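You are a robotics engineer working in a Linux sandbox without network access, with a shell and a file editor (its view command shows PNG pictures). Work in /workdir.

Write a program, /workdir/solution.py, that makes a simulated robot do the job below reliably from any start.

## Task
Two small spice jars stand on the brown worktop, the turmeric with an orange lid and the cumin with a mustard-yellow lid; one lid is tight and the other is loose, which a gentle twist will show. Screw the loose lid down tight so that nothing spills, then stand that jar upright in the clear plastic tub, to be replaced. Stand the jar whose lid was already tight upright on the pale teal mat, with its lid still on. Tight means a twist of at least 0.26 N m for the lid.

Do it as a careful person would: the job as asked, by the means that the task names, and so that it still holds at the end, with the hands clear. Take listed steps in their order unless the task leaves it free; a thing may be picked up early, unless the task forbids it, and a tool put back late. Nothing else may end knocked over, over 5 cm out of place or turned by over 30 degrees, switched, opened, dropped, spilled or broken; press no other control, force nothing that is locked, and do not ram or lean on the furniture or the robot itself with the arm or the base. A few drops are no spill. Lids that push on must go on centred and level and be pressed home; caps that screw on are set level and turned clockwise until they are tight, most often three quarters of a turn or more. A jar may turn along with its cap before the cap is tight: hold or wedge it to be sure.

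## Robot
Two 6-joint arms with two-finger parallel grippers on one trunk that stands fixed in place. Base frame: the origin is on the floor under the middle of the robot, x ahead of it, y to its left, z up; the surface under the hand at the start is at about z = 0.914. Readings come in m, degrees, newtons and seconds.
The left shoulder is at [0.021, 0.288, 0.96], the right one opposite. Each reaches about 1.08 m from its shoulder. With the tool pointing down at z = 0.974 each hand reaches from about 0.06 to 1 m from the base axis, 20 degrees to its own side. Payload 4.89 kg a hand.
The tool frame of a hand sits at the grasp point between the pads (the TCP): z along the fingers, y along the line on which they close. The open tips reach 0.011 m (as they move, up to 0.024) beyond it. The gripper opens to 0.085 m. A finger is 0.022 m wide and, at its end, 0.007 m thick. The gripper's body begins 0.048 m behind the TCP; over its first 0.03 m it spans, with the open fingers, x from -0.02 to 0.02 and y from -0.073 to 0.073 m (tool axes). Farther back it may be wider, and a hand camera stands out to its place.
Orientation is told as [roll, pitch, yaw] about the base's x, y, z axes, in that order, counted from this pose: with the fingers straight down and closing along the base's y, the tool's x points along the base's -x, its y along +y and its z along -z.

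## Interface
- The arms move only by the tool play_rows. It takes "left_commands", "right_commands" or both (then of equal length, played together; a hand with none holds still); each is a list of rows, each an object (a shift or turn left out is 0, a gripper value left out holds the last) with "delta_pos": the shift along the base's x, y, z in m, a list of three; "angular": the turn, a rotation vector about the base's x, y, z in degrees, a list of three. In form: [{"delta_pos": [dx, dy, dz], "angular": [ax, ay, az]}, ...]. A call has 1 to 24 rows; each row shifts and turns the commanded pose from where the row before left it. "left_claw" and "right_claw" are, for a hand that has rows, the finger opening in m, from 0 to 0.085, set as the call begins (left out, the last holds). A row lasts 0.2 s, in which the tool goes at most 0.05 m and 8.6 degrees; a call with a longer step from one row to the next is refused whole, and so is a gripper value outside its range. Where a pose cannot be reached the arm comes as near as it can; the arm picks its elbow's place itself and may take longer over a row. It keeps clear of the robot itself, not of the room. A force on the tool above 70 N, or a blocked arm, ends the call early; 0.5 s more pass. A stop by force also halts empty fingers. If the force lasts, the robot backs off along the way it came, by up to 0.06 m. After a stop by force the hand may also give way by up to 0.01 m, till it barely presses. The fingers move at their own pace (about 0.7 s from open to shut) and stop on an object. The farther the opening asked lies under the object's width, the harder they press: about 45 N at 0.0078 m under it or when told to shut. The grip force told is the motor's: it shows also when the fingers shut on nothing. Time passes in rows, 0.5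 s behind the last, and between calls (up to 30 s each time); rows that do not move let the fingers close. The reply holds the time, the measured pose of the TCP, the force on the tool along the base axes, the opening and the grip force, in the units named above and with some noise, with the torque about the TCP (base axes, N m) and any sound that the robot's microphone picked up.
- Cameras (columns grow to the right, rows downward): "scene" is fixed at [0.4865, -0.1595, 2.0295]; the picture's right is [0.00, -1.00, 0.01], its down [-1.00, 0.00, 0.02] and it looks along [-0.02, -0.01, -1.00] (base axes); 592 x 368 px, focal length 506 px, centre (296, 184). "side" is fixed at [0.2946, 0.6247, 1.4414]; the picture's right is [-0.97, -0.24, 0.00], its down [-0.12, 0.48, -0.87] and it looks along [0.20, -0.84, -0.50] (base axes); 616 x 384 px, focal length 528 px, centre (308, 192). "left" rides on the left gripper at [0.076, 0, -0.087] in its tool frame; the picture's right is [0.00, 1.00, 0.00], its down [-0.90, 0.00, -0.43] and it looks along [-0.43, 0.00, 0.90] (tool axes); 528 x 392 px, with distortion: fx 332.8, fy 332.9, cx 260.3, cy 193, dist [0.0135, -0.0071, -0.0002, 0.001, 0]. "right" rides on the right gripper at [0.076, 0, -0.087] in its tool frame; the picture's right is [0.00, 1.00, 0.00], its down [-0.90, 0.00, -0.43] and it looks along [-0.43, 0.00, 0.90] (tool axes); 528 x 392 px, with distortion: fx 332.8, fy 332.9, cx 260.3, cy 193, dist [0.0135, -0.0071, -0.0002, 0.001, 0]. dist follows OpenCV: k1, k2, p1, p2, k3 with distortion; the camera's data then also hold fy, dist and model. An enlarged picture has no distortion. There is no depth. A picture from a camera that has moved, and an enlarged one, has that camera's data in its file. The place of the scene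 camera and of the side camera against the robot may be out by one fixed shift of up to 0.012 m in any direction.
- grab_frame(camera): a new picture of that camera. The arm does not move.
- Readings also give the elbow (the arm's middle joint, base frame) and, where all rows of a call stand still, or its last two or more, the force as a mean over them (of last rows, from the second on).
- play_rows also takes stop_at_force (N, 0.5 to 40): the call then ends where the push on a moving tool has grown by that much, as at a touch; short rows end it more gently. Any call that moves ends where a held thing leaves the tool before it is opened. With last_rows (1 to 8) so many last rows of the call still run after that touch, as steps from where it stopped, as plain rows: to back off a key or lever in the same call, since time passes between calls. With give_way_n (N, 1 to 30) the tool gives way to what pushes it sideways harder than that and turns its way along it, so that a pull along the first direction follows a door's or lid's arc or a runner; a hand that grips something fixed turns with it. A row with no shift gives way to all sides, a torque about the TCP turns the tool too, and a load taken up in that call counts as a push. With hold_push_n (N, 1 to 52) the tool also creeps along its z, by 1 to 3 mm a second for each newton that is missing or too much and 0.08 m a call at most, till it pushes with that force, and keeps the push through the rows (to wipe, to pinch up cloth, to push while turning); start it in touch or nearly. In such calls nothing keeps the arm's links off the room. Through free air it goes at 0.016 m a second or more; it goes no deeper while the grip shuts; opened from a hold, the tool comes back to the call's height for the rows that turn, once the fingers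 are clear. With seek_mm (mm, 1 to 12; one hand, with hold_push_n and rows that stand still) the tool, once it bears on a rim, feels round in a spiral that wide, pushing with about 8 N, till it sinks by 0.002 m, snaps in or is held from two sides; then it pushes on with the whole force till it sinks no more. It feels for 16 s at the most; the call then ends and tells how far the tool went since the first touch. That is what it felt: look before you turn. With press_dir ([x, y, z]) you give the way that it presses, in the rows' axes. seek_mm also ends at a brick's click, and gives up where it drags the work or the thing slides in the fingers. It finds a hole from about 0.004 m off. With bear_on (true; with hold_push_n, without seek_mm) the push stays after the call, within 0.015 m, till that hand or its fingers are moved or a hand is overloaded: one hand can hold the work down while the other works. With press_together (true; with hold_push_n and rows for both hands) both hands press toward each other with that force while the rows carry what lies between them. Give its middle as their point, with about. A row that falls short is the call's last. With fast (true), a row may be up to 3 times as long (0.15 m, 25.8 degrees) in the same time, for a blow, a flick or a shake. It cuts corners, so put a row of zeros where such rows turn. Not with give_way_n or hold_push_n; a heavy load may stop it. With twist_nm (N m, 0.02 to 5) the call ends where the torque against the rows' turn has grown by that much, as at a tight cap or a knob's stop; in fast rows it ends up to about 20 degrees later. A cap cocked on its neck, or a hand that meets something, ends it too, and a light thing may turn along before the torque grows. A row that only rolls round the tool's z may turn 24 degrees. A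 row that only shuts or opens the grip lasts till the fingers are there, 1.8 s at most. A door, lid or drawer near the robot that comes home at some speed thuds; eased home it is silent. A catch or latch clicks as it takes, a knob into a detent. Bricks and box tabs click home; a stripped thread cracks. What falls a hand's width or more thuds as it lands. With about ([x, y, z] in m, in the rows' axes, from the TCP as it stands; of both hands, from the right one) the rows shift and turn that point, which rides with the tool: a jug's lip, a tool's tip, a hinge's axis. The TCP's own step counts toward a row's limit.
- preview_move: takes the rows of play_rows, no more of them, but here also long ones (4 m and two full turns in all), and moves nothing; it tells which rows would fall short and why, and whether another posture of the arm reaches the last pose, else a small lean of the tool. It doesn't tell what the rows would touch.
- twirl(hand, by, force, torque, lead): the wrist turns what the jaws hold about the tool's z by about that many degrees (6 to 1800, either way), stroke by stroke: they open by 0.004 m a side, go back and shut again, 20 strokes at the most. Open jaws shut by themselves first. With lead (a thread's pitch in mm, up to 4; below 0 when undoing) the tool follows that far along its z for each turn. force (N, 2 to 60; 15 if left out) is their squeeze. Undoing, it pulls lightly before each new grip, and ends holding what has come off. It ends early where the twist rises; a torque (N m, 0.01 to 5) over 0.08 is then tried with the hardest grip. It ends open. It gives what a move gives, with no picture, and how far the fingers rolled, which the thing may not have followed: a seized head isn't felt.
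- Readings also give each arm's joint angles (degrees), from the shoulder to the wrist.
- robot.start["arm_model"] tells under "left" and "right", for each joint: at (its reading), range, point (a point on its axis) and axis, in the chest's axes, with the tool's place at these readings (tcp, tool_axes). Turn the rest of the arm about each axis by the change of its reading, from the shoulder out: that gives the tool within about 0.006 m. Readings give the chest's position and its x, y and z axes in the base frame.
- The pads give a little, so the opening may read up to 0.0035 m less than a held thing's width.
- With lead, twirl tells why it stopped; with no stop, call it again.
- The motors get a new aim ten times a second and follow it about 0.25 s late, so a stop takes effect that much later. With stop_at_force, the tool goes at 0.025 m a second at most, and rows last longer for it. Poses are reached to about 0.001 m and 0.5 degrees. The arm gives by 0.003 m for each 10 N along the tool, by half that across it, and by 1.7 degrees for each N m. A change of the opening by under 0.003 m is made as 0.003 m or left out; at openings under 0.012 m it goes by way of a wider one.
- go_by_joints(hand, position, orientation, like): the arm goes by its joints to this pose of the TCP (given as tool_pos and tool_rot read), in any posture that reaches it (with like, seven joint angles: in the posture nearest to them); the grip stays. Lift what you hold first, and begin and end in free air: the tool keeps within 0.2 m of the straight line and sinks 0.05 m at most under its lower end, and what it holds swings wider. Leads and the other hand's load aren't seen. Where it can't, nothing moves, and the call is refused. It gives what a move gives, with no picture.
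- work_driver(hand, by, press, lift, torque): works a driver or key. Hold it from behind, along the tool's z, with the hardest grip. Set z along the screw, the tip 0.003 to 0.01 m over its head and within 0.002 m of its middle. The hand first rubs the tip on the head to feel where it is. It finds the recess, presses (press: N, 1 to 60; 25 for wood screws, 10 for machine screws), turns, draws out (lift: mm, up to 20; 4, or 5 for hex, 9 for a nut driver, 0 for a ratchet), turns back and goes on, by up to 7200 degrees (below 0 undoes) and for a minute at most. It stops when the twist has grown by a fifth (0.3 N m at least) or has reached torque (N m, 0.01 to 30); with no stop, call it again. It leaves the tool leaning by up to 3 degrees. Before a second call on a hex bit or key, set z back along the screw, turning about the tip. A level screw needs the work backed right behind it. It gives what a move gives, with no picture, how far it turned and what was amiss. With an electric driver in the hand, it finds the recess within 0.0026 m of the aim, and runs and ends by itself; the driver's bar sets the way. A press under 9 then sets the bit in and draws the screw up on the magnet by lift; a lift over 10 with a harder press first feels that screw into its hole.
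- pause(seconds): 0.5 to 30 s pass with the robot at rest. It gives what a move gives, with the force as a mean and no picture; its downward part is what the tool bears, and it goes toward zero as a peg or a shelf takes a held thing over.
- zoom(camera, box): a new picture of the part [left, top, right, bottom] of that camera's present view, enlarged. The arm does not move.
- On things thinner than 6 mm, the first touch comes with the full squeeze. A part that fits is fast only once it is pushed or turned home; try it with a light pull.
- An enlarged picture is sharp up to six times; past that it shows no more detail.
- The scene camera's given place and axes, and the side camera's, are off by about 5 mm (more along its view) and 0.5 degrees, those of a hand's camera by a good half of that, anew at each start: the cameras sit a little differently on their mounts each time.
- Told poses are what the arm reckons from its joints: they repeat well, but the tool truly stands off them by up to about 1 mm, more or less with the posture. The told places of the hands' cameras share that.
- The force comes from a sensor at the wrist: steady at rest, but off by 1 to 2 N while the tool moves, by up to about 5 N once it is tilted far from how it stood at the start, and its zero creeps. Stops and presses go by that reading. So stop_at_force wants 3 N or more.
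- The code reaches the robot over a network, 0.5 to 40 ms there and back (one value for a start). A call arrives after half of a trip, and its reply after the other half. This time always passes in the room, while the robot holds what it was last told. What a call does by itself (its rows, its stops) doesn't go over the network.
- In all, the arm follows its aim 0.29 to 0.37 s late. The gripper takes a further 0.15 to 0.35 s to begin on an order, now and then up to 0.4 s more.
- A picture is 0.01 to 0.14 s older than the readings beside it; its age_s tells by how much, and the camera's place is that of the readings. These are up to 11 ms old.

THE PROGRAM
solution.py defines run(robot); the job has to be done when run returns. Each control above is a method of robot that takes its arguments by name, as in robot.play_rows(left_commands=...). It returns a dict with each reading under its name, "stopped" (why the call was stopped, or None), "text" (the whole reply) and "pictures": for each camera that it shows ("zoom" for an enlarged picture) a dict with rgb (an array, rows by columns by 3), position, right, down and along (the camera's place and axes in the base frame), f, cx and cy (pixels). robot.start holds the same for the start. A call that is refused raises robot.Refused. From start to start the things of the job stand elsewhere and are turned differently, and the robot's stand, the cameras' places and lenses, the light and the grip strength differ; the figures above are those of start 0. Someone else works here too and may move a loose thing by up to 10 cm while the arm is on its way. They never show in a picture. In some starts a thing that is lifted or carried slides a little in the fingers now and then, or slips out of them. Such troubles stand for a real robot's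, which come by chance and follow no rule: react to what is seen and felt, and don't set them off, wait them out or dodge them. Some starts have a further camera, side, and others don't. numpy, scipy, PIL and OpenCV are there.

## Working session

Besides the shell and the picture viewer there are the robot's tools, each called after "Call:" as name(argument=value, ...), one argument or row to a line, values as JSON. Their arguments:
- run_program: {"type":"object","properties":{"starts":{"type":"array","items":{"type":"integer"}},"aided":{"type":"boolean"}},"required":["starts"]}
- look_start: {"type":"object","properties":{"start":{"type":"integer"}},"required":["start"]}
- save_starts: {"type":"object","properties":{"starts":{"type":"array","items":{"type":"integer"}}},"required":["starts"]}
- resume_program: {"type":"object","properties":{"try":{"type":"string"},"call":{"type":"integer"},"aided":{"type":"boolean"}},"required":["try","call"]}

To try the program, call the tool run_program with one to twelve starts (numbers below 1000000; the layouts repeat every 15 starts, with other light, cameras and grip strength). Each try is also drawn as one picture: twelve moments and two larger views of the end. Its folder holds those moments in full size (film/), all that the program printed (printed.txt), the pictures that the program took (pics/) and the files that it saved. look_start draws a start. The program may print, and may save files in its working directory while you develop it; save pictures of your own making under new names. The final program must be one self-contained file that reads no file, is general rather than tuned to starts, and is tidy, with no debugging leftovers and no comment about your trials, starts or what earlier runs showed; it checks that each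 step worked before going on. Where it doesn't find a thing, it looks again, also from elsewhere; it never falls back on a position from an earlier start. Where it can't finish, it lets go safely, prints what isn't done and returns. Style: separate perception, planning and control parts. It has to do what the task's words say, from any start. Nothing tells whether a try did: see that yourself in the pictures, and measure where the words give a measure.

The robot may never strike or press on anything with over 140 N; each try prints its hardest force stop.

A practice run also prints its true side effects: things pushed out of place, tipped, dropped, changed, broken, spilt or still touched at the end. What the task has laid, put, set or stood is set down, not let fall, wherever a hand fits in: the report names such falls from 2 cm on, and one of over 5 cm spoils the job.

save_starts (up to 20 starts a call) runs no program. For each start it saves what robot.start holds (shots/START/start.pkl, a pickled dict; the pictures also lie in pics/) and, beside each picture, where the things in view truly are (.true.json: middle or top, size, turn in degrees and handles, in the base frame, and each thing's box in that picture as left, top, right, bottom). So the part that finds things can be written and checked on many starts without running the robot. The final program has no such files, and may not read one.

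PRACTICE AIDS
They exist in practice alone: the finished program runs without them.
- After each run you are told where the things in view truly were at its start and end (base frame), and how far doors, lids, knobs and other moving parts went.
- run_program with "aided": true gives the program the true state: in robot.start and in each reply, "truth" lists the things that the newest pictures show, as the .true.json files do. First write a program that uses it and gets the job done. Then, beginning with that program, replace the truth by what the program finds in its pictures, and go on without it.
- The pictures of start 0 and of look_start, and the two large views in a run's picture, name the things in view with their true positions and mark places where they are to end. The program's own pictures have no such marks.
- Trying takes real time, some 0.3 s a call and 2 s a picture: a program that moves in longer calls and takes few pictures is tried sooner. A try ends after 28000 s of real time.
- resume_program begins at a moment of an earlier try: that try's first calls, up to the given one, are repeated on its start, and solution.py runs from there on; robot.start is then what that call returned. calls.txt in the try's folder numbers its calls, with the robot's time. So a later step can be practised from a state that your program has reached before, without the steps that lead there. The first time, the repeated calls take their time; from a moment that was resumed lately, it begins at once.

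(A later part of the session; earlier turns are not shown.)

Call:
run_program(
  starts=[40,41,42,43,44,45,46,47,48,49,50,51],
  aided=true,
)

```text
start 40: the program ran to its end; ended at 225 s after 165 calls; force stops 0; side effects: none; picture: runs/014_start40/film.png
truly, at the start (base frame, m): spice jar middle [0.692, -0.07, 0.964], turned -159.0 degrees; notions tub top [0.54, -0.3, 0.918], turned -94.0 degrees; spice jar middle [0.627, 0.011, 0.964], turned -114.0 degrees; drying mat middle [0.73, -0.505, 0.917], turned -90.0 degrees; glass jar middle [0.7, -0.462, 1.012], turned -90.0 degrees; pitcher lid middle [0.771, -0.297, 1.171], turned -62.0 degrees; lid middle [0.627, 0.011, 1.008], turned -114.0 degrees; notions tub middle [0.54, -0.3, 0.939], turned -90.0 degrees; water pitcher middle [0.762, -0.281, 1.039], turned -62.0 degrees; microwave start button middle [0.672, 0.14, 1.444], slid to -0.0 (shut 0.0, open 0.002); lid middle [0.692, -0.07, 1.011], turned -159.0 degrees; microwave stop button middle [0.672, 0.184, 1.444], slid to -0.0 (shut 0.0, open 0.002); mixing bowl middle [0.855, -0.522, 1.074], turned -90.0 degrees; cooking pot middle [0.855, -0.522, 0.99], turned -90.0 degrees; corner cupboard drawer middle [0.671, -0.453, 0.766], slid to 0.0 (shut 0.0, open 0.38); microwave time dial middle [0.663, 0.162, 1.574], turned to 0.0 degrees (shut 0.0, open 330.0)
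truly, at the end (base frame, m): spice jar middle [0.539, -0.301, 0.968], turned -179.0 degrees; notions tub top [0.54, -0.3, 0.918], turned -94.0 degrees; spice jar middle [0.562, -0.442, 0.97], turned -94.0 degrees; drying mat middle [0.73, -0.505, 0.917], turned -90.0 degrees; lid middle [0.539, -0.301, 1.013], turned -79.0 degrees; lid middle [0.562, -0.442, 1.014], turned -94.0 degrees; pitcher lid middle [0.771, -0.297, 1.171], turned -62.0 degrees; notions tub middle [0.54, -0.3, 0.939], turned -90.0 degrees; water pitcher middle [0.762, -0.281, 1.039], turned -62.0 degrees; glass jar middle [0.7, -0.462, 1.012], turned -90.0 degrees; coffee machine switch middle [0.815, -0.208, 0.932], turned to -7.0 degrees (shut -7.0, open 7.0); mixing bowl middle [0.855, -0.522, 1.074], turned -90.0 degrees; tea towel middle [0.379, 0.313, 0.726], its own corners [[0.366, 0.417, 0.6], [0.371, 0.22, 0.592], [0.396, 0.214, 0.635], [0.395, 0.409, 0.631]], 9% lying open; coffee jug middle [0.871, -0.15, 1.02], turned 180.0 degrees; cooking pot middle [0.855, -0.522, 0.99], turned -90.0 degrees; coffee machine lid middle [0.938, -0.149, 1.22], turned to -0.0 degrees (shut 0.0, open 100.0)
truly, parts that move: microwave start button slides from 0 (shut) to 2 (open) mm: -0 at the start, -0 to -0 on the way, -0 at the end; microwave stop button slides from 0 (shut) to 2 (open) mm: -0 at the start, -0 to -0 on the way, -0 at the end; corner cupboard drawer slides from 0 (shut) to 380 (open) mm: 0 at the start, 0 to 0 on the way, 0 at the end; microwave time dial turns from 0 (shut) to 330 (open) degrees: 0 at the start, 0 to 0 on the way, 0 at the end; coffee machine switch turns from -7 (shut) to 7 (open) degrees: -7 at the start, -7 to -7 on the way, -7 at the end; coffee machine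 lid turns from 0 (shut) to 100 (open) degrees: -0 at the start, -0 to -0 on the way, -0 at the end; front right burner knob turns from 0 (shut) to -180 (open) degrees: 0 at the start, 0 to 0 on the way, 0 at the end; pan cupboard drawer slides from 0 (shut) to 380 (open) mm: 0 at the start, 0 to 0 on the way, 0 at the end
Done: the orange lid was loose and is tight; its jar is in the tub, the yellow one on the mat.
calls 165 pics 58 t 225.3 cpu 8

start 41: the program ran to its end; ended at 207 s after 180 calls; force stops 0; side effects: none; picture: runs/014_start41/film.png
truly, at the start (base frame, m): spice jar middle [0.577, -0.087, 0.964], turned 50.0 degrees; notions tub top [0.59, -0.3, 0.918], turned -94.0 degrees; spice jar middle [0.675, -0.076, 0.964], turned 101.0 degrees; drying mat middle [0.78, -0.505, 0.917], turned -90.0 degrees; lid middle [0.577, -0.087, 1.011], turned 50.0 degrees; notions tub middle [0.59, -0.3, 0.939], turned -90.0 degrees; lid middle [0.675, -0.076, 1.008], turned 101.0 degrees; glass jar middle [0.75, -0.462, 1.012], turned -90.0 degrees; pitcher lid middle [0.821, -0.297, 1.171], turned -62.0 degrees
truly, at the end (base frame, m): spice jar middle [0.589, -0.3, 0.968], turned 21.0 degrees; notions tub top [0.59, -0.3, 0.918], turned -94.0 degrees; spice jar middle [0.609, -0.438, 0.97], turned 105.0 degrees; drying mat middle [0.78, -0.505, 0.917], turned -90.0 degrees; lid middle [0.589, -0.3, 1.013], turned 120.0 degrees; lid middle [0.609, -0.438, 1.014], turned 105.0 degrees; pitcher lid middle [0.821, -0.297, 1.171], turned -62.0 degrees; notions tub middle [0.59, -0.3, 0.939], turned -90.0 degrees; water pitcher middle [0.812, -0.281, 1.039], turned -62.0 degrees; glass jar middle [0.75, -0.462, 1.012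], turned -90.0 degrees; coffee machine switch middle [0.865, -0.208, 0.932], turned to -7.0 degrees (shut -7.0, open 7.0); mixing bowl middle [0.905, -0.522, 1.074], turned -90.0 degrees; tea towel middle [0.429, 0.313, 0.726], its own corners [[0.416, 0.417, 0.6], [0.421, 0.22, 0.592], [0.446, 0.214, 0.635], [0.445, 0.409, 0.631]], 9% lying open; coffee jug middle [0.921, -0.15, 1.02], turned 180.0 degrees; cooking pot middle [0.905, -0.522, 0.99], turned -90.0 degrees; coffee machine lid middle [0.988, -0.149, 1.22], turned to -0.0 degrees (shut 0.0, open 100.0)
truly, parts that move: coffee machine switch turns from -7 (shut) to 7 (open) degrees: -7 at the start, -7 to -7 on the way, -7 at the end; coffee machine lid turns from 0 (shut) to 100 (open) degrees: -0 at the start, -0 to -0 on the way, -0 at the end; pan cupboard drawer slides from 0 (shut) to 380 (open) mm: 0 at the start, 0 to 0 on the way, 0 at the end; corner cupboard drawer slides from 0 (shut) to 380 (open) mm: 0 at the start, 0 to 0 on the way, 0 at the end
Done: the orange lid was loose and is tight; its jar is in the tub, the yellow one on the mat.
calls 180 pics 63 t 207.4 cpu 9

start 42: the program ran to its end; ended at 217 s after 177 calls; force stops 0; side effects: none; picture: runs/014_start42/film.png
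truly, at the start (base frame, m): spice jar middle [0.705, -0.007, 0.964], turned 52.0 degrees; notions tub top [0.54, -0.25, 0.918], turned -94.0 degrees; spice jar middle [0.546, 0.06, 0.964], turned -126.0 degrees; drying mat middle [0.73, -0.455, 0.917], turned -90.0 degrees; lid middle [0.546, 0.06, 1.008], turned -126.0 degrees; pitcher lid middle [0.771, -0.247, 1.171], turned -62.0 degrees; notions tub middle [0.54, -0.25, 0.939], turned -90.0 degrees; glass jar middle [0.7, -0.412, 1.012], turned -90.0 degrees; water pitcher middle [0.762, -0.231, 1.039], turned -62.0 degrees; lid middle [0.705, -0.007, 1.011], turned 52.0 degrees; mixing bowl middle [0.855, -0.472, 1.074], turned -90.0 degrees; coffee machine switch middle [0.815, -0.158, 0.932], turned to -7.0 degrees (shut -7.0, open 7.0); cooking pot middle [0.855, -0.472, 0.99], turned -90.0 degrees
truly, at the end (base frame, m): spice jar middle [0.539, -0.252, 0.968], turned 26.0 degrees; notions tub top [0.54, -0.25, 0.918], turned -94.0 degrees; spice jar middle [0.562, -0.39, 0.97], turned -120.0 degrees; drying mat middle [0.73, -0.455, 0.917], turned -90.0 degrees; lid middle [0.562, -0.39, 1.014], turned -120.0 degrees; lid middle [0.539, -0.252, 1.013], turned 124.0 degrees; pitcher lid middle [0.771, -0.247, 1.171], turned -62.0 degrees; glass jar middle [0.7, -0.412, 1.012], turned -90.0 degrees; notions tub middle [0.54, -0.25, 0.939], turned -90.0 degrees; water pitcher middle [0.762, -0.231, 1.039], turned -62.0 degrees; mixing bowl middle [0.855, -0.472, 1.074], turned -90.0 degrees; cooking pot middle [0.855, -0.472, 0.99], turned -90.0 degrees; coffee machine switch middle [0.815, -0.158, 0.932], turned to -7.0 degrees (shut -7.0, open 7.0); tea towel middle [0.379, 0.363, 0.726], its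 own corners [[0.366, 0.467, 0.6], [0.371, 0.27, 0.592], [0.396, 0.264, 0.635], [0.395, 0.459, 0.631]], 9% lying open; coffee jug middle [0.871, -0.1, 1.02], turned 180.0 degrees; corner cupboard drawer middle [0.671, -0.403, 0.766], slid to 0.0 (shut 0.0, open 0.38)
truly, parts that move: coffee machine switch turns from -7 (shut) to 7 (open) degrees: -7 at the start, -7 to -7 on the way, -7 at the end; coffee machine lid turns from 0 (shut) to 100 (open) degrees: -0 at the start, -0 to -0 on the way, -0 at the end; corner cupboard drawer slides from 0 (shut) to 380 (open) mm: 0 at the start, 0 to 0 on the way, 0 at the end; pan cupboard drawer slides from 0 (shut) to 380 (open) mm: 0 at the start, 0 to 0 on the way, 0 at the end
Done: the orange lid was loose and is tight; its jar is in the tub, the yellow one on the mat.
calls 177 pics 64 t 217.1 cpu 8

start 43: the program ran to its end; ended at 239 s after 192 calls; force stops 0; side effects: none; picture: runs/014_start43/film.png
truly, at the start (base frame, m): spice jar middle [0.658, 0.045, 0.964], turned 116.0 degrees; notions tub top [0.49, -0.25, 0.918], turned -94.0 degrees; spice jar middle [0.496, 0.108, 0.964], turned 20.0 degrees; drying mat middle [0.68, -0.455, 0.917], turned -90.0 degrees; lid middle [0.496, 0.108, 1.008], turned 20.0 degrees; lid middle [0.658, 0.045, 1.011], turned 116.0 degrees; notions tub middle [0.49, -0.25, 0.939], turned -90.0 degrees; pitcher lid middle [0.721, -0.247, 1.171], turned -62.0 degrees; glass jar middle [0.65, -0.412, 1.012], turned -90.0 degrees; microwave start button middle [0.622, 0.19, 1.444], slid to -0.0 (shut 0.0, open 0.002); microwave stop button middle [0.622, 0.234, 1.444], slid to -0.0 (shut 0.0, open 0.002); water pitcher middle [0.712,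 -0.231, 1.039], turned -62.0 degrees; front right burner knob middle [0.88, 0.215, 1.12], turned to 0.0 degrees (shut 0.0, open -180.0); rear right burner knob middle [0.88, 0.295, 1.12], turned to 0.0 degrees (shut 0.0, open -180.0); lid middle [0.91, 0.065, 1.048], turned -80.0 degrees; coffee jug middle [0.821, -0.1, 1.02], turned 180.0 degrees
truly, at the end (base frame, m): spice jar middle [0.489, -0.25, 0.968], turned 96.0 degrees; spice jar middle [0.511, -0.39, 0.97], turned 45.0 degrees; drying mat middle [0.68, -0.455, 0.917], turned -90.0 degrees; lid middle [0.511, -0.39, 1.014], turned 45.0 degrees; lid middle [0.489, -0.25, 1.013], turned -165.0 degrees; pitcher lid middle [0.721, -0.247, 1.171], turned -62.0 degrees; glass jar middle [0.65, -0.412, 1.012], turned -90.0 degrees; notions tub middle [0.49, -0.25, 0.939], turned -90.0 degrees; water pitcher middle [0.712, -0.231, 1.039], turned -62.0 degrees; mixing bowl middle [0.805, -0.472, 1.074], turned -90.0 degrees; coffee machine switch middle [0.765, -0.158, 0.932], turned to -7.0 degrees (shut -7.0, open 7.0); cooking pot middle [0.805, -0.472, 0.99], turned -90.0 degrees; tea towel middle [0.329, 0.363, 0.726], its own corners [[0.316, 0.467, 0.6], [0.321, 0.27, 0.592], [0.346, 0.264, 0.635], [0.345, 0.459, 0.631]], 9% lying open; coffee jug middle [0.821, -0.1, 1.02], turned 180.0 degrees; corner cupboard drawer middle [0.621, -0.403, 0.766], slid to 0.0 (shut 0.0, open 0.38); coffee machine lid middle [0.888, -0.099, 1.22], turned to -0.0 degrees (shut 0.0, open 100.0)
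truly, parts that move: microwave start button slides from 0 (shut) to 2 (open) mm: -0 at the start, -0 to -0 on the way, -0 at the end; microwave stop button slides from 0 (shut) to 2 (open) mm: -0 at the start, -0 to -0 on the way, -0 at the end; front right burner knob turns from 0 (shut) to -180 (open) degrees: 0 at the start, 0 to 0 on the way, 0 at the end; rear right burner knob turns from 0 (shut) to -180 (open) degrees: 0 at the start, 0 to 0 on the way, 0 at the end; coffee machine switch turns from -7 (shut) to 7 (open) degrees: -7 at the start, -7 to -7 on the way, -7 at the end; coffee machine lid turns from 0 (shut) to 100 (open) degrees: -0 at the start, -0 to -0 on the way, -0 at the end; corner cupboard drawer slides from 0 (shut) to 380 (open) mm: 0 at the start, 0 to 0 on the way, 0 at the end; pan cupboard drawer slides from 0 (shut) to 380 (open) mm: 0 at the start, 0 to 0 on the way, 0 at the end
Done: the orange lid was loose and is tight; its jar is in the tub, the yellow one on the mat.
calls 192 pics 69 t 239.4 cpu 9

start 44: the program ran to its end; ended at 231 s after 193 calls; force stops 0; side effects: none; picture: runs/014_start44/film.png
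truly, at the start (base frame, m): spice jar middle [0.545, 0.053, 0.964], turned -4.0 degrees; notions tub top [0.59, -0.25, 0.918], turned -94.0 degrees; spice jar middle [0.619, -0.035, 0.964], turned 174.0 degrees; drying mat middle [0.78, -0.455, 0.917], turned -90.0 degrees; lid middle [0.545, 0.053, 1.011], turned -4.0 degrees; notions tub middle [0.59, -0.25, 0.939], turned -90.0 degrees; lid middle [0.619, -0.035, 1.008], turned 174.0 degrees; microwave start button middle [0.722, 0.19, 1.444], slid to -0.0 (shut 0.0, open 0.002); glass jar middle [0.75, -0.412, 1.012], turned -90.0 degrees; pitcher lid middle [0.821, -0.247, 1.171], turned -62.0 degrees; water pitcher middle [0.812, -0.231, 1.039], turned -62.0 degrees
truly, at the end (base frame, m): spice jar middle [0.59, -0.251, 0.968], turned -45.0 degrees; notions tub top [0.59, -0.25, 0.918], turned -94.0 degrees; spice jar middle [0.613, -0.39, 0.97], turned 175.0 degrees; drying mat middle [0.78, -0.455, 0.917], turned -90.0 degrees; lid middle [0.613, -0.39, 1.014], turned 175.0 degrees; lid middle [0.59, -0.251, 1.013], turned 53.0 degrees; pitcher lid middle [0.821, -0.247, 1.171], turned -62.0 degrees; glass jar middle [0.75, -0.412, 1.012], turned -90.0 degrees; notions tub middle [0.59, -0.25, 0.939], turned -90.0 degrees; water pitcher middle [0.812, -0.231, 1.039], turned -62.0 degrees; mixing bowl middle [0.905, -0.472, 1.074], turned -90.0 degrees; cooking pot middle [0.905, -0.472, 0.99], turned -90.0 degrees; coffee machine switch middle [0.865, -0.158, 0.932], turned to -7.0 degrees (shut -7.0, open 7.0); tea towel middle [0.429, 0.363, 0.726], its own corners [[0.416, 0.467, 0.6], [0.421, 0.27, 0.592], [0.446, 0.264, 0.635], [0.445, 0.459, 0.631]], 9% lying open; coffee jug middle [0.921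, -0.1, 1.02], turned 180.0 degrees; corner cupboard drawer middle [0.721, -0.403, 0.766], slid to 0.0 (shut 0.0, open 0.38)
truly, parts that move: microwave start button slides from 0 (shut) to 2 (open) mm: -0 at the start, -0 to -0 on the way, -0 at the end; coffee machine switch turns from -7 (shut) to 7 (open) degrees: -7 at the start, -7 to -7 on the way, -7 at the end; coffee machine lid turns from 0 (shut) to 100 (open) degrees: -0 at the start, -0 to -0 on the way, -0 at the end; corner cupboard drawer slides from 0 (shut) to 380 (open) mm: 0 at the start, 0 to 0 on the way, 0 at the end; pan cupboard drawer slides from 0 (shut) to 380 (open) mm: 0 at the start, 0 to 0 on the way, 0 at the end
Done: the orange lid was loose and is tight; its jar is in the tub, the yellow one on the mat.
calls 193 pics 71 t 231.0 cpu 9

start 45: the program ran to its end; ended at 214 s after 165 calls; force stops 0; side effects: none; picture: runs/014_start45/film.png
truly, at the start (base frame, m): spice jar middle [0.612, -0.015, 0.964], turned 102.0 degrees; notions tub top [0.49, -0.25, 0.918], turned -94.0 degrees; spice jar middle [0.538, 0.089, 0.964], turned -126.0 degrees; drying mat middle [0.68, -0.455, 0.917], turned -90.0 degrees; lid middle [0.538, 0.089, 1.008], turned -126.0 degrees; notions tub middle [0.49, -0.25, 0.939], turned -90.0 degrees; lid middle [0.612, -0.015, 1.011], turned 102.0 degrees; pitcher lid middle [0.721, -0.247, 1.171], turned -62.0 degrees; glass jar middle [0.65, -0.412, 1.012], turned -90.0 degrees; water pitcher middle [0.712, -0.231, 1.039], turned -62.0 degrees; mixing bowl middle [0.805, -0.472, 1.074], turned -90.0 degrees; coffee machine switch middle [0.765, -0.158, 0.932], turned to -7.0 degrees (shut -7.0, open 7.0);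 cooking pot middle [0.805, -0.472, 0.99], turned -90.0 degrees; corner cupboard drawer middle [0.621, -0.403, 0.766], slid to 0.0 (shut 0.0, open 0.38)
truly, at the end (base frame, m): spice jar middle [0.489, -0.251, 0.968], turned 80.0 degrees; notions tub top [0.49, -0.25, 0.918], turned -94.0 degrees; spice jar middle [0.509, -0.39, 0.97], turned -112.0 degrees; drying mat middle [0.68, -0.455, 0.917], turned -90.0 degrees; lid middle [0.509, -0.39, 1.014], turned -112.0 degrees; lid middle [0.489, -0.251, 1.013], turned -179.0 degrees; pitcher lid middle [0.721, -0.247, 1.171], turned -62.0 degrees; glass jar middle [0.65, -0.412, 1.012], turned -90.0 degrees; notions tub middle [0.49, -0.25, 0.939], turned -90.0 degrees; water pitcher middle [0.712, -0.231, 1.039], turned -62.0 degrees; mixing bowl middle [0.805, -0.472, 1.074], turned -90.0 degrees; cooking pot middle [0.805, -0.472, 0.99], turned -90.0 degrees; tea towel middle [0.329, 0.363, 0.726], its own corners [[0.316, 0.467, 0.6], [0.321, 0.27, 0.592], [0.346, 0.264, 0.635], [0.345, 0.459, 0.631]], 9% lying open; coffee jug middle [0.821, -0.1, 1.02], turned 180.0 degrees; corner cupboard drawer middle [0.621, -0.403, 0.766], slid to 0.0 (shut 0.0, open 0.38); coffee machine lid middle [0.888, -0.099, 1.22], turned to -0.0 degrees (shut 0.0, open 100.0)
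truly, parts that move: coffee machine switch turns from -7 (shut) to 7 (open) degrees: -7 at the start, -7 to -7 on the way, -7 at the end; corner cupboard drawer slides from 0 (shut) to 380 (open) mm: 0 at the start, 0 to 0 on the way, 0 at the end; coffee machine lid turns from 0 (shut) to 100 (open) degrees: -0 at the start, -0 to -0 on the way, -0 at the end; pan cupboard drawer slides from 0 (shut) to 380 (open) mm: 0 at the start, 0 to 0 on the way, 0 at the end
Done: the orange lid was loose and is tight; its jar is in the tub, the yellow one on the mat.
calls 165 pics 60 t 214.5 cpu 8

start 46: the program ran to its end; ended at 212 s after 185 calls; force stops 0; side effects: none; picture: runs/014_start46/film.png
truly, at the start (base frame, m): spice jar middle [0.58, 0.05, 0.964], turned 15.0 degrees; notions tub top [0.54, -0.25, 0.918], turned -94.0 degrees; spice jar middle [0.512, 0.063, 0.964], turned -64.0 degrees; drying mat middle [0.73, -0.455, 0.917], turned -90.0 degrees; lid middle [0.512, 0.063, 1.008], turned -64.0 degrees; notions tub middle [0.54, -0.25, 0.939], turned -90.0 degrees; lid middle [0.58, 0.05, 1.011], turned 15.0 degrees; glass jar middle [0.7, -0.412, 1.012], turned -90.0 degrees; pitcher lid middle [0.771, -0.247, 1.171], turned -62.0 degrees; water pitcher middle [0.762, -0.231, 1.039], turned -62.0 degrees; mixing bowl middle [0.855, -0.472, 1.074], turned -90.0 degrees; corner cupboard drawer middle [0.671, -0.403, 0.766], slid to 0.0 (shut 0.0, open 0.38)
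truly, at the end (base frame, m): spice jar middle [0.537, -0.249, 0.968], turned -23.0 degrees; notions tub top [0.54, -0.25, 0.918], turned -94.0 degrees; spice jar middle [0.561, -0.39, 0.97], turned -69.0 degrees; drying mat middle [0.73, -0.455, 0.917], turned -90.0 degrees; lid middle [0.561, -0.39, 1.014], turned -69.0 degrees; lid middle [0.537, -0.249, 1.013], turned 76.0 degrees; pitcher lid middle [0.771, -0.247, 1.171], turned -62.0 degrees; glass jar middle [0.7, -0.412, 1.012], turned -90.0 degrees; notions tub middle [0.54, -0.25, 0.939], turned -90.0 degrees; water pitcher middle [0.762, -0.231, 1.039], turned -62.0 degrees; mixing bowl middle [0.855, -0.472, 1.074], turned -90.0 degrees; cooking pot middle [0.855, -0.472, 0.99], turned -90.0 degrees; coffee machine switch middle [0.815, -0.158, 0.932], turned to -7.0 degrees (shut -7.0, open 7.0); tea towel middle [0.379, 0.363, 0.726], its own corners [[0.366, 0.467, 0.6], [0.371, 0.27, 0.592], [0.396, 0.264, 0.635], [0.395, 0.459, 0.631]], 9% lying open; coffee jug middle [0.871, -0.1, 1.02], turned 180.0 degrees; corner cupboard drawer middle [0.671, -0.403, 0.766], slid to 0.0 (shut 0.0, open 0.38)
truly, parts that move: corner cupboard drawer slides from 0 (shut) to 380 (open) mm: 0 at the start, 0 to 0 on the way, 0 at the end; coffee machine switch turns from -7 (shut) to 7 (open) degrees: -7 at the start, -7 to -7 on the way, -7 at the end; coffee machine lid turns from 0 (shut) to 100 (open) degrees: -0 at the start, -0 to -0 on the way, -0 at the end; pan cupboard drawer slides from 0 (shut) to 380 (open) mm: 0 at the start, 0 to 0 on the way, 0 at the end
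Done: the orange lid was loose and is tight; its jar is in the tub, the yellow one on the mat.
calls 185 pics 67 t 211.6 cpu 9

start 47: the program ran to its end; ended at 226 s after 174 calls; force stops 0; side effects: none; picture: runs/014_start47/film.png
truly, at the start (base frame, m): spice jar middle [0.716, 0.055, 0.964], turned 124.0 degrees; notions tub top [0.54, -0.25, 0.918], turned -94.0 degrees; spice jar middle [0.497, -0.038, 0.964], turned 145.0 degrees; drying mat middle [0.73, -0.455, 0.917], turned -90.0 degrees; lid middle [0.497, -0.038, 1.008], turned 145.0 degrees; lid middle [0.716, 0.055, 1.011], turned 124.0 degrees; notions tub middle [0.54, -0.25, 0.939], turned -90.0 degrees; glass jar middle [0.7, -0.412, 1.012], turned -90.0 degrees; pitcher lid middle [0.771, -0.247, 1.171], turned -62.0 degrees; water pitcher middle [0.762, -0.231, 1.039], turned -62.0 degrees; mixing bowl middle [0.855, -0.472, 1.074], turned -90.0 degrees; lid middle [0.96, 0.065, 1.048], turned -80.0 degrees
truly, at the end (base frame, m): spice jar middle [0.54, -0.249, 0.968], turned 113.0 degrees; spice jar middle [0.561, -0.391, 0.97], turned 145.0 degrees; drying mat middle [0.73, -0.455, 0.917], turned -90.0 degrees; lid middle [0.561, -0.391, 1.014], turned 145.0 degrees; lid middle [0.54, -0.249, 1.013], turned -148.0 degrees; pitcher lid middle [0.771, -0.247, 1.171], turned -62.0 degrees; glass jar middle [0.7, -0.412, 1.012], turned -90.0 degrees; notions tub middle [0.54, -0.25, 0.939], turned -90.0 degrees; water pitcher middle [0.762, -0.231, 1.039], turned -62.0 degrees; mixing bowl middle [0.855, -0.472, 1.074], turned -90.0 degrees; coffee machine switch middle [0.815, -0.158, 0.932], turned to -7.0 degrees (shut -7.0, open 7.0); cooking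 pot middle [0.855, -0.472, 0.99], turned -90.0 degrees; tea towel middle [0.379, 0.363, 0.726], its own corners [[0.366, 0.467, 0.6], [0.371, 0.27, 0.592], [0.396, 0.264, 0.635], [0.395, 0.459, 0.631]], 9% lying open; coffee jug middle [0.871, -0.1, 1.02], turned 180.0 degrees; corner cupboard drawer middle [0.671, -0.403, 0.766], slid to 0.0 (shut 0.0, open 0.38); coffee machine lid middle [0.938, -0.099, 1.22], turned to -0.0 degrees (shut 0.0, open 100.0)
truly, parts that move: coffee machine switch turns from -7 (shut) to 7 (open) degrees: -7 at the start, -7 to -7 on the way, -7 at the end; coffee machine lid turns from 0 (shut) to 100 (open) degrees: -0 at the start, -0 to -0 on the way, -0 at the end; corner cupboard drawer slides from 0 (shut) to 380 (open) mm: 0 at the start, 0 to 0 on the way, 0 at the end; pan cupboard drawer slides from 0 (shut) to 380 (open) mm: 0 at the start, 0 to 0 on the way, 0 at the end
Done: the orange lid was loose and is tight; its jar is in the tub, the yellow one on the mat.
calls 174 pics 65 t 225.6 cpu 8

start 48: the program ran to its end; ended at 190 s after 165 calls; force stops 0; side effects: none; picture: runs/014_start48/film.png
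truly, at the start (base frame, m): spice jar middle [0.455, -0.013, 0.964], turned -176.0 degrees; notions tub top [0.49, -0.25, 0.918], turned -94.0 degrees; spice jar middle [0.473, 0.112, 0.964], turned -166.0 degrees; drying mat middle [0.68, -0.455, 0.917], turned -90.0 degrees; lid middle [0.473, 0.112, 1.008], turned -166.0 degrees; lid middle [0.455, -0.013, 1.011], turned -176.0 degrees; notions tub middle [0.49, -0.25, 0.939], turned -90.0 degrees; pitcher lid middle [0.721, -0.247, 1.171], turned -62.0 degrees; glass jar middle [0.65, -0.412, 1.012], turned -90.0 degrees; water pitcher middle [0.712, -0.231, 1.039], turned -62.0 degrees; microwave start button middle [0.622, 0.19, 1.444], slid to -0.0 (shut 0.0, open 0.002); microwave stop button middle [0.622, 0.234, 1.444], slid to -0.0 (shut 0.0, open 0.002); mixing bowl middle [0.805, -0.472, 1.074], turned -90.0 degrees; coffee machine switch middle [0.765, -0.158, 0.932], turned to -7.0 degrees (shut -7.0, open 7.0); cooking pot middle [0.805, -0.472, 0.99], turned -90.0 degrees; corner cupboard drawer middle [0.621, -0.403, 0.766], slid to 0.0 (shut 0.0, open 0.38)
truly, at the end (base frame, m): spice jar middle [0.488, -0.249, 0.968], turned 164.0 degrees; notions tub top [0.49, -0.25, 0.918], turned -94.0 degrees; spice jar middle [0.51, -0.391, 0.97], turned -150.0 degrees; drying mat middle [0.68, -0.455, 0.917], turned -90.0 degrees; lid middle [0.51, -0.391, 1.014], turned -150.0 degrees; lid middle [0.488, -0.249, 1.013], turned -97.0 degrees; pitcher lid middle [0.721, -0.247, 1.171], turned -62.0 degrees; glass jar middle [0.65, -0.412, 1.012], turned -90.0 degrees; notions tub middle [0.49, -0.25, 0.939], turned -90.0 degrees; water pitcher middle [0.712, -0.231, 1.039], turned -62.0 degrees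; mixing bowl middle [0.805, -0.472, 1.074], turned -90.0 degrees; coffee machine switch middle [0.765, -0.158, 0.932], turned to -7.0 degrees (shut -7.0, open 7.0); cooking pot middle [0.805, -0.472, 0.99], turned -90.0 degrees; tea towel middle [0.329, 0.363, 0.726], its own corners [[0.316, 0.467, 0.6], [0.321, 0.27, 0.592], [0.346, 0.264, 0.635], [0.345, 0.459, 0.631]], 9% lying open; coffee jug middle [0.821, -0.1, 1.02], turned 180.0 degrees; corner cupboard drawer middle [0.621, -0.403, 0.766], slid to 0.0 (shut 0.0, open 0.38)
truly, parts that move: microwave start button slides from 0 (shut) to 2 (open) mm: -0 at the start, -0 to -0 on the way, -0 at the end; microwave stop button slides from 0 (shut) to 2 (open) mm: -0 at the start, -0 to -0 on the way, -0 at the end; coffee machine switch turns from -7 (shut) to 7 (open) degrees: -7 at the start, -7 to -7 on the way, -7 at the end; corner cupboard drawer slides from 0 (shut) to 380 (open) mm: 0 at the start, 0 to 0 on the way, 0 at the end; coffee machine lid turns from 0 (shut) to 100 (open) degrees: -0 at the start, -0 to -0 on the way, -0 at the end; pan cupboard drawer slides from 0 (shut) to 380 (open) mm: 0 at the start, 0 to 0 on the way, 0 at the end; front right burner knob turns from 0 (shut) to -180 (open) degrees: 0 at the start, 0 to 0 on the way, 0 at the end
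Done: the orange lid was loose and is tight; its jar is in the tub, the yellow one on the mat.
calls 165 pics 61 t 190.0 cpu 9

start 49: the program ran to its end; ended at 221 s after 180 calls; force stops 0; side effects: none; picture: runs/014_start49/film.png
truly, at the start (base frame, m): spice jar middle [0.626, -0.02, 0.964], turned 165.0 degrees; notions tub top [0.59, -0.25, 0.918], turned -94.0 degrees; spice jar middle [0.709, -0.03, 0.964], turned 115.0 degrees; drying mat middle [0.78, -0.455, 0.917], turned -90.0 degrees; notions tub middle [0.59, -0.25, 0.939], turned -90.0 degrees; lid middle [0.626, -0.02, 1.011], turned 165.0 degrees; glass jar middle [0.75, -0.412, 1.012], turned -90.0 degrees; pitcher lid middle [0.821, -0.247, 1.171], turned -62.0 degrees; lid middle [0.709, -0.03, 1.008], turned 115.0 degrees; water pitcher middle [0.812, -0.231, 1.039], turned -62.0 degrees; microwave start button middle [0.722, 0.19, 1.444], slid to -0.0 (shut 0.0, open 0.002); microwave stop button middle [0.722, 0.234, 1.444], slid to -0.0 (shut 0.0, open 0.002)
truly, at the end (base frame, m): spice jar middle [0.59, -0.25, 0.968], turned 123.0 degrees; notions tub top [0.59, -0.25, 0.918], turned -94.0 degrees; spice jar middle [0.61, -0.391, 0.97], turned 105.0 degrees; drying mat middle [0.78, -0.455, 0.917], turned -90.0 degrees; lid middle [0.61, -0.391, 1.014], turned 105.0 degrees; lid middle [0.59, -0.25, 1.013], turned -138.0 degrees; pitcher lid middle [0.821, -0.247, 1.171], turned -62.0 degrees; glass jar middle [0.75, -0.412, 1.012], turned -90.0 degrees; notions tub middle [0.59, -0.25, 0.939], turned -90.0 degrees; water pitcher middle [0.812, -0.231, 1.039], turned -62.0 degrees; mixing bowl middle [0.905, -0.472, 1.074], turned -90.0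 degrees; coffee machine switch middle [0.865, -0.158, 0.932], turned to -7.0 degrees (shut -7.0, open 7.0); cooking pot middle [0.905, -0.472, 0.99], turned -90.0 degrees; tea towel middle [0.429, 0.363, 0.726], its own corners [[0.416, 0.467, 0.6], [0.421, 0.27, 0.592], [0.446, 0.264, 0.635], [0.445, 0.459, 0.631]], 9% lying open; coffee jug middle [0.921, -0.1, 1.02], turned 180.0 degrees; corner cupboard drawer middle [0.721, -0.403, 0.766], slid to 0.0 (shut 0.0, open 0.38)
truly, parts that move: microwave start button slides from 0 (shut) to 2 (open) mm: -0 at the start, -0 to -0 on the way, -0 at the end; microwave stop button slides from 0 (shut) to 2 (open) mm: -0 at the start, -0 to -0 on the way, -0 at the end; coffee machine switch turns from -7 (shut) to 7 (open) degrees: -7 at the start, -7 to -7 on the way, -7 at the end; coffee machine lid turns from 0 (shut) to 100 (open) degrees: -0 at the start, -0 to -0 on the way, -0 at the end; corner cupboard drawer slides from 0 (shut) to 380 (open) mm: 0 at the start, 0 to 0 on the way, 0 at the end; pan cupboard drawer slides from 0 (shut) to 380 (open) mm: 0 at the start, 0 to 0 on the way, 0 at the end
Done: the orange lid was loose and is tight; its jar is in the tub, the yellow one on the mat.
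calls 180 pics 63 t 220.9 cpu 9

start 50: the program ran to its end; ended at 207 s after 170 calls; force stops 0; side effects: none; picture: runs/014_start50/film.png
truly, at the start (base frame, m): spice jar middle [0.682, 0.029, 0.964], turned 56.0 degrees; notions tub top [0.59, -0.25, 0.918], turned -94.0 degrees; spice jar middle [0.596, 0.053, 0.964], turned -144.0 degrees; drying mat middle [0.78, -0.455, 0.917], turned -90.0 degrees; lid middle [0.596, 0.053, 1.008], turned -144.0 degrees; lid middle [0.682, 0.029, 1.011], turned 56.0 degrees; notions tub middle [0.59, -0.25, 0.939], turned -90.0 degrees; pitcher lid middle [0.821, -0.247, 1.171], turned -62.0 degrees; glass jar middle [0.75, -0.412, 1.012], turned -90.0 degrees; water pitcher middle [0.812, -0.231, 1.039], turned -62.0 degrees
truly, at the end (base frame, m): spice jar middle [0.589, -0.249, 0.968], turned 37.0 degrees; notions tub top [0.59, -0.25, 0.918], turned -94.0 degrees; spice jar middle [0.61, -0.391, 0.97], turned -144.0 degrees; drying mat middle [0.78, -0.455, 0.917], turned -90.0 degrees; lid middle [0.61, -0.391, 1.014], turned -144.0 degrees; lid middle [0.589, -0.249, 1.013], turned 136.0 degrees; pitcher lid middle [0.821, -0.247, 1.171], turned -62.0 degrees; glass jar middle [0.75, -0.412, 1.012], turned -90.0 degrees; notions tub middle [0.59, -0.25, 0.939], turned -90.0 degrees; water pitcher middle [0.812, -0.231, 1.039], turned -62.0 degrees; mixing bowl middle [0.905, -0.472, 1.074], turned -90.0 degrees; coffee machine switch middle [0.865, -0.158, 0.932], turned to -7.0 degrees (shut -7.0, open 7.0); cooking pot middle [0.905, -0.472, 0.99], turned -90.0 degrees; tea towel middle [0.429, 0.363, 0.726], its own corners [[0.416, 0.467, 0.6], [0.421, 0.27, 0.592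], [0.446, 0.264, 0.635], [0.445, 0.459, 0.631]], 9% lying open; coffee jug middle [0.921, -0.1, 1.02], turned 180.0 degrees; corner cupboard drawer middle [0.721, -0.403, 0.766], slid to 0.0 (shut 0.0, open 0.38)
truly, parts that move: coffee machine switch turns from -7 (shut) to 7 (open) degrees: -7 at the start, -7 to -7 on the way, -7 at the end; coffee machine lid turns from 0 (shut) to 100 (open) degrees: -0 at the start, -0 to -0 on the way, -0 at the end; corner cupboard drawer slides from 0 (shut) to 380 (open) mm: 0 at the start, 0 to 0 on the way, 0 at the end; pan cupboard drawer slides from 0 (shut) to 380 (open) mm: 0 at the start, 0 to 0 on the way, 0 at the end
Done: the orange lid was loose and is tight; its jar is in the tub, the yellow one on the mat.
calls 170 pics 62 t 207.1 cpu 8

start 51: the program ran to its end; ended at 192 s after 160 calls; force stops 0; side effects: none; picture: runs/014_start51/film.png
truly, at the start (base frame, m): spice jar middle [0.51, -0.036, 0.964], turned 5.0 degrees; notions tub top [0.54, -0.3, 0.918], turned -94.0 degrees; spice jar middle [0.621, -0.046, 0.964], turned 10.0 degrees; drying mat middle [0.73, -0.505, 0.917], turned -90.0 degrees; lid middle [0.51, -0.036, 1.011], turned 5.0 degrees; lid middle [0.621, -0.046, 1.008], turned 10.0 degrees; glass jar middle [0.7, -0.462, 1.012], turned -90.0 degrees; notions tub middle [0.54, -0.3, 0.939], turned -90.0 degrees; pitcher lid middle [0.771, -0.297, 1.171], turned -62.0 degrees; water pitcher middle [0.762, -0.281, 1.039], turned -62.0 degrees; mixing bowl middle [0.855, -0.522, 1.074], turned -90.0 degrees
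truly, at the end (base frame, m): spice jar middle [0.539, -0.298, 0.968], turned -13.0 degrees; spice jar middle [0.561, -0.438, 0.97], turned 10.0 degrees; drying mat middle [0.73, -0.505, 0.917], turned -90.0 degrees; lid middle [0.539, -0.298, 1.013], turned 86.0 degrees; lid middle [0.561, -0.438, 1.014], turned 10.0 degrees; pitcher lid middle [0.771, -0.297, 1.171], turned -62.0 degrees; notions tub middle [0.54, -0.3, 0.939], turned -90.0 degrees; water pitcher middle [0.762, -0.281, 1.039], turned -62.0 degrees; glass jar middle [0.7, -0.462, 1.012], turned -90.0 degrees; coffee machine switch middle [0.815, -0.208, 0.932], turned to -7.0 degrees (shut -7.0, open 7.0); mixing bowl middle [0.855, -0.522, 1.074], turned -90.0 degrees; tea towel middle [0.379, 0.313, 0.726], its own corners [[0.366, 0.417, 0.6], [0.371, 0.22, 0.592], [0.396, 0.214, 0.635], [0.395, 0.409, 0.631]], 9% lying open; coffee jug middle [0.871, -0.15, 1.02], turned 180.0 degrees; cooking pot middle [0.855, -0.522, 0.99], turned -90.0 degrees; coffee machine lid middle [0.938, -0.149, 1.22], turned to -0.0 degrees (shut 0.0, open 100.0)
truly, parts that move: coffee machine switch turns from -7 (shut) to 7 (open) degrees: -7 at the start, -7 to -7 on the way, -7 at the end; coffee machine lid turns from 0 (shut) to 100 (open) degrees: -0 at the start, -0 to -0 on the way, -0 at the end; pan cupboard drawer slides from 0 (shut) to 380 (open) mm: 0 at the start, 0 to 0 on the way, 0 at the end; corner cupboard drawer slides from 0 (shut) to 380 (open) mm: 0 at the start, 0 to 0 on the way, 0 at the end
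Done: the orange lid was loose and is tight; its jar is in the tub, the yellow one on the mat.
calls 160 pics 57 t 192.3 cpu 8
```

```bash
cd /workdir; python dev/sum.py 014; cat runs/014_start42/log.txt | cut -c1-210 | sed -n 45,110p
```

```text
014_start40 T 0.38 search 11 eye ['[-0.5 -0.3 -0.5]'] | | | Done:
014_start41 T 0.41 search 11 eye ['[-1.   1.2 -3.6]'] | | 14@1.003 | | 14@1.004 | Done:
014_start42 T 0.43 search 11 eye ['[ 1.3 -2.7 -7.7]'] | | | Done:
014_start43 T 0.41 search 11 eye ['[ 1.6 -0.5 -3.4]'] | | 20@1.005 | | 4@1.005 | Done:
014_start44 T 0.43 search 11 eye ['[-1.6 -1.4 -2.1]'] | 14@1.003 | | 4@1.004 | | Done:
014_start45 T 0.39 search 11 eye ['[-1.4  0.5  2.7]'] | | | Done:
014_start46 T 0.42 search 11 eye ['[ 0.3 -0.2 -1.8]'] | 5@1.005 | | | 14@1.003 | Done:
014_start47 T 0.4 search 11 eye ['[ 0.   1.7 -6.3]'] | | | Done:
014_start48 T 0.44 search 11 eye ['[ 2.4 -1.1 -7.4]'] | | | Done:
014_start49 T 0.41 search 11 eye ['[ 1.7  0.4 -3.9]'] | 13@1.004 | 14@1.004 | | | Done:
014_start50 T 0.42 search 11 eye ['[-0.5  0.6 -3. ]'] | | | Done:
014_start51 T 0.42 search 11 eye ['[ 0.1  1.3 -5. ]'] | | | Done:
33 59.5 hover/travel r [0.705, -0.0084, 1.0547] y-0 w0.0704 g0 F[-0.4, 0.0, 0.1] T0.01   J[0.705, -0.007, 0.964] t0 J[0.546, 0.06, 0.964] t0 L[1.011, 1.008]
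34 pic look/look J[0.705, -0.007, 0.964] t0 J[0.546, 0.06, 0.964] t0 L[1.011, 1.008]
   > seen ['orange'] {'o': [0.7044, -0.0078, 1.0219], 'y': [0.5459, 0.0594, 1.0181]} tub [0.539, -0.252, 0.143]
35 63.0 bring/pick r [0.7039, -0.007, 0.9911] y-0 w0.0704 g0 F[0.1, -0.5, 0.4] T-0.01   J[0.705, -0.007, 0.964] t0 J[0.546, 0.06, 0.964] t0 L[1.011, 1.008]
36 pic pick/look J[0.705, -0.007, 0.964] t0 J[0.546, 0.06, 0.964] t0 L[1.011, 1.008]
   > rim -13.5
37 64.5 pick/grip r [0.7048, -0.0077, 0.9912] y-0 w0.0423 g40 F[0.4, -0.6, 0.4] T-0.01   J[0.705, -0.008, 0.964] t0 J[0.546, 0.06, 0.964] t0 L[1.011, 1.008]
38 65.6 bring/carry r [0.7043, -0.0078, 1.0032] y-0 w0.0423 g40 F[0.1, 0.2, -1.5] T-0.03   J[0.705, -0.008, 0.976] t0 J[0.546, 0.06, 0.964] t0 L[1.024, 1.008]
39 pic look/look J[0.705, -0.008, 0.976] t0 J[0.546, 0.06, 0.964] t0 L[1.024, 1.008]
   > seen [] {'o': [0.7044, -0.0078, 1.0219], 'y': [0.5459, 0.0594, 1.0181]} tub [0.539, -0.252, 0.143]
   > rim -13.5
40 67.9 bring/carry r [0.6692, -0.0064, 1.0043] y-20 w0.0423 g41 F[0.5, 1.0, -1.6] T0.00   J[0.67, -0.006, 0.977] t0 J[0.546, 0.06, 0.964] t0 L[1.025, 1.008]
41 pic look/look J[0.67, -0.006, 0.977] t0 J[0.546, 0.06, 0.964] t0 L[1.025, 1.008]
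   > seen [] {'o': [0.7044, -0.0078, 1.0219], 'y': [0.5459, 0.0594, 1.0181]} tub [0.539, -0.252, 0.143]
   > rim -13.5
42 70.2 bring/carry r [0.6338, -0.0058, 1.0041] y-20 w0.0423 g41 F[0.3, 0.3, -1.8] T0.01   J[0.634, -0.006, 0.977] t0 J[0.546, 0.06, 0.964] t0 L[1.025, 1.008]
43 pic look/look J[0.634, -0.006, 0.977] t0 J[0.546, 0.06, 0.964] t0 L[1.025, 1.008]
   > seen [] {'o': [0.7044, -0.0078, 1.0219], 'y': [0.5459, 0.0594, 1.0181]} tub [0.539, -0.252, 0.143]
   > rim -13.5
44 72.9 bring/carry r [0.6019, -0.0378, 1.0036] y-20 w0.0423 g41 F[0.2, 0.7, -1.2] T0.01   J[0.602, -0.038, 0.977] t0 J[0.546, 0.06, 0.964] t0 L[1.024, 1.008]
45 pic look/look J[0.602, -0.038, 0.977] t0 J[0.546, 0.06, 0.964] t0 L[1.024, 1.008]
   > seen [] {'o': [0.7044, -0.0078, 1.0219], 'y': [0.5459, 0.0594, 1.0181]} tub [0.539, -0.252, 0.143]
   > rim -14.5
46 74.0 bring/carry r [0.5905, -0.0389, 1.0035] y-20 w0.0423 g41 F[0.0, 0.7, -1.2] T0.01   J[0.591, -0.039, 0.977] t0 J[0.546, 0.06, 0.964] t0 L[1.024, 1.008]
47 pic look/look J[0.591, -0.039, 0.977] t0 J[0.546, 0.06, 0.964] t0 L[1.024, 1.008]
   > seen [] {'o': [0.7044, -0.0078, 1.0219], 'y': [0.5459, 0.0594, 1.0181]} tub [0.539, -0.252, 0.143]
   > rim -13.5
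48 75.3 bring/carry r [0.5624, -0.0654, 1.0037] y-20 w0.0423 g41 F[0.7, 0.7, -1.0] T0.01   J[0.563, -0.065, 0.977] t0 J[0.546, 0.06, 0.964] t0 L[1.024, 1.008]
49 pic look/look J[0.563, -0.065, 0.977] t0 J[0.546, 0.06, 0.964] t0 L[1.024, 1.008]
   > seen [] {'o': [0.7044, -0.0078, 1.0219], 'y': [0.5459, 0.0594, 1.0181]} tub [0.539, -0.252, 0.143]
   > rim -13.5
50 76.8 bring/carry r [0.5339, -0.0938, 1.0043] y-20 w0.0423 g41 F[0.0, 0.7, -1.6] T-0.01   J[0.534, -0.094, 0.977] t0 J[0.546, 0.06, 0.964] t0 L[1.025, 1.008]
51 pic look/look J[0.534, -0.094, 0.977] t0 J[0.546, 0.06, 0.964] t0 L[1.025, 1.008]
   > seen [] {'o': [0.7044, -0.0078, 1.0219], 'y': [0.5459, 0.0594, 1.0181]} tub [0.539, -0.252, 0.143]
   > rim -13.0
52 78.1 bring/carry r [0.5052, -0.094, 1.0041] y-20 w0.0423 g41 F[0.6, 0.1, -0.8] T-0.02   J[0.505, -0.094, 0.977] t0 J[0.546, 0.06, 0.964] t0 L[1.025, 1.008]
53 pic look/look J[0.505, -0.094, 0.977] t0 J[0.546, 0.06, 0.964] t0 L[1.025, 1.008]
   > seen [] {'o': [0.7044, -0.0078, 1.0219], 'y': [0.5459, 0.0594, 1.0181]} tub [0.539, -0.252, 0.143]
   > rim -13.0
54 79.7 bring/lower r [0.5054, -0.0937, 0.991] y-20 w0.0423 g41 F[0.6, 0.5, 0.6] T0.01 STOP stopped in row 5 (right hand): the force on the tool changed by as much as was asked; the commanded pose now l  J[0.50
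55 81.1 release/grip r [0.5054, -0.0937, 0.991] y-20 w0.0699 g0 F[0.2, 0.4, -0.2] T0.01   J[0.505, -0.094, 0.964] t0 J[0.546, 0.06, 0.964] t0 L[1.011, 1.008]
56 82.8 travel/rise r [0.5052, -0.0938, 1.0589] y-20 w0.0699 g0 F[0.6, 0.6, 0.3] T0.00   J[0.505, -0.094, 0.964] t0 J[0.546, 0.06, 0.964] t0 L[1.011, 1.008]
57 84.2 hover/travel r [0.5055, -0.094, 1.0548] y-0 w0.0699 g0 F[-0.1, 0.5, 0.5] T-0.02   J[0.505, -0.094, 0.964] t0 J[0.546, 0.06, 0.964] t0 L[1.011, 1.008]
58 pic look/look J[0.505, -0.094, 0.964] t0 J[0.546, 0.06, 0.964] t0 L[1.011, 1.008]
   > seen ['orange'] {'o': [0.5048, -0.0948, 1.022], 'y': [0.5459, 0.0594, 1.0181]} tub [0.539, -0.252, 0.143]
59 87.3 tighten_loose_lid/hold_from_side l [0.4292, -0.067, 0.9507] y160 w0.0704 g0 F[-1.3, -0.7, 2.7] T0.16   J[0.505, -0.094, 0.964] t0 J[0.546, 0.06, 0.964] t0 L[1.011, 1.008]
60 pic look/look J[0.505, -0.094, 0.964] t0 J[0.546, 0.06, 0.964] t0 L[1.011, 1.008]
   > seen ['orange'] {'o': [0.5048, -0.0946, 1.0222], 'y': [0.5459, 0.0594, 1.0181]} tub [0.539, -0.252, 0.143]
61 91.5 tighten_loose_lid/hold_from_side l [0.5049, -0.0945, 0.9472] y160 w0.0704 g0 F[-2.2, -0.5, 3.1] T0.16   J[0.505, -0.094, 0.964] t0 J[0.546, 0.06, 0.964] t0 L[1.011, 1.008]
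62 pic look/look J[0.505, -0.094, 0.964] t0 J[0.546, 0.06, 0.964] t0 L[1.011, 1.008]
   > seen ['orange'] {'o': [0.5047, -0.0948, 1.0221], 'y': [0.5459, 0.0594, 1.0181]} tub [0.539, -0.252, 0.143]
63 93.0 hold_from_side/grip l [0.5049, -0.0945, 0.9474] y160 w0.0421 g41 F[-1.7, -0.6, 3.3] T0.17   J[0.505, -0.095, 0.964] t0 J[0.546, 0.06, 0.964] t0 L[1.012, 1.008]
64 94.4 calibrate_camera/turn_to r [0.5055, -0.094, 1.0547] y-20 w0.0699 g0 F[0.1, 0.4, 0.5] T-0.01   J[0.505, -0.095, 0.964] t0 J[0.546, 0.06, 0.964] t0 L[1.012, 1.008]
65 pic calibrate_camera/look J[0.505, -0.095, 0.964] t0 J[0.546, 0.06, 0.964] t0 L[1.012, 1.008]
66 98.6 calibrate_camera/turn_to r [0.5052, -0.0939, 1.0551] y100 w0.0699 g0 F[0.6, 0.4, 0.2] T0.01   J[0.505, -0.095, 0.964] t0 J[0.546, 0.06, 0.964] t0 L[1.011, 1.008]
67 pic calibrate_camera/look J[0.505, -0.095, 0.964] t0 J[0.546, 0.06, 0.964] t0 L[1.011, 1.008]
   > eye [ 1.3 -2.7 -7.7]
68 99.7 grip_lid/turn_to r [0.5052, -0.0939, 1.0551] y100 w0.0699 g0 F[0.2, 0.1, 0.4] T0.02   J[0.505, -0.095, 0.964] t0 J[0.546, 0.06, 0.964] t0 L[1.011, 1.008]
69 pic look/look J[0.505, -0.095, 0.964] t0 J[0.546, 0.06, 0.964] t0 L[1.012, 1.008]
   > seen ['orange'] {'o': [0.5048, -0.0956, 1.0188], 'y': [0.5459, 0.0594, 1.0181]} tub [0.539, -0.252, 0.143]
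70 102.0 tighten_loose_lid/grip_lid r [0.5051, -0.0952, 1.0209] y100 w0.0559 g0 F[0.4, 0.5, 0.6] T-0.01   J[0.505, -0.095, 0.964] t0 J[0.546, 0.06, 0.964] t0 L[1.011, 1.008]
71 104.0 grip_lid/grip r [0.5052, -0.0952, 1.0211] y100 w0.0389 g41 F[0.6, 0.5, 0.0] T0.01   J[0.505, -0.095, 0.964] t0 J[0.546, 0.06, 0.964] t0 L[1.011, 1.008]
72 105.2 twist_until/screw r [0.5052, -0.0952, 1.0211] y100 w0.0389 g41 F[0.4, 0.3, 0.5] T0.04   J[0.505, -0.095, 0.964] t0 J[0.546, 0.06, 0.964] t0 L[1.011, 1.008]
73 106.5 twist_until/screw r [0.5052, -0.0952, 1.0211] y99 w0.0389 g40 F[0.1, -0.1, 0.3] T0.03   J[0.505, -0.095, 0.964] t0 J[0.546, 0.06, 0.964] t0 L[1.011, 1.008]
74 107.7 twist_until/screw r [0.5052, -0.0952, 1.0211] y98 w0.0389 g41 F[-0.1, 0.2, 0.4] T0.04   J[0.505, -0.095, 0.964] t0 J[0.546, 0.06, 0.964] t0 L[1.011, 1.008]
75 108.9 twist_until/screw r [0.5052, -0.0952, 1.0211] y98 w0.0389 g41 F[0.5, 0.0, 0.4] T0.04   J[0.505, -0.095, 0.964] t0 J[0.546, 0.06, 0.964] t0 L[1.011, 1.008]
```

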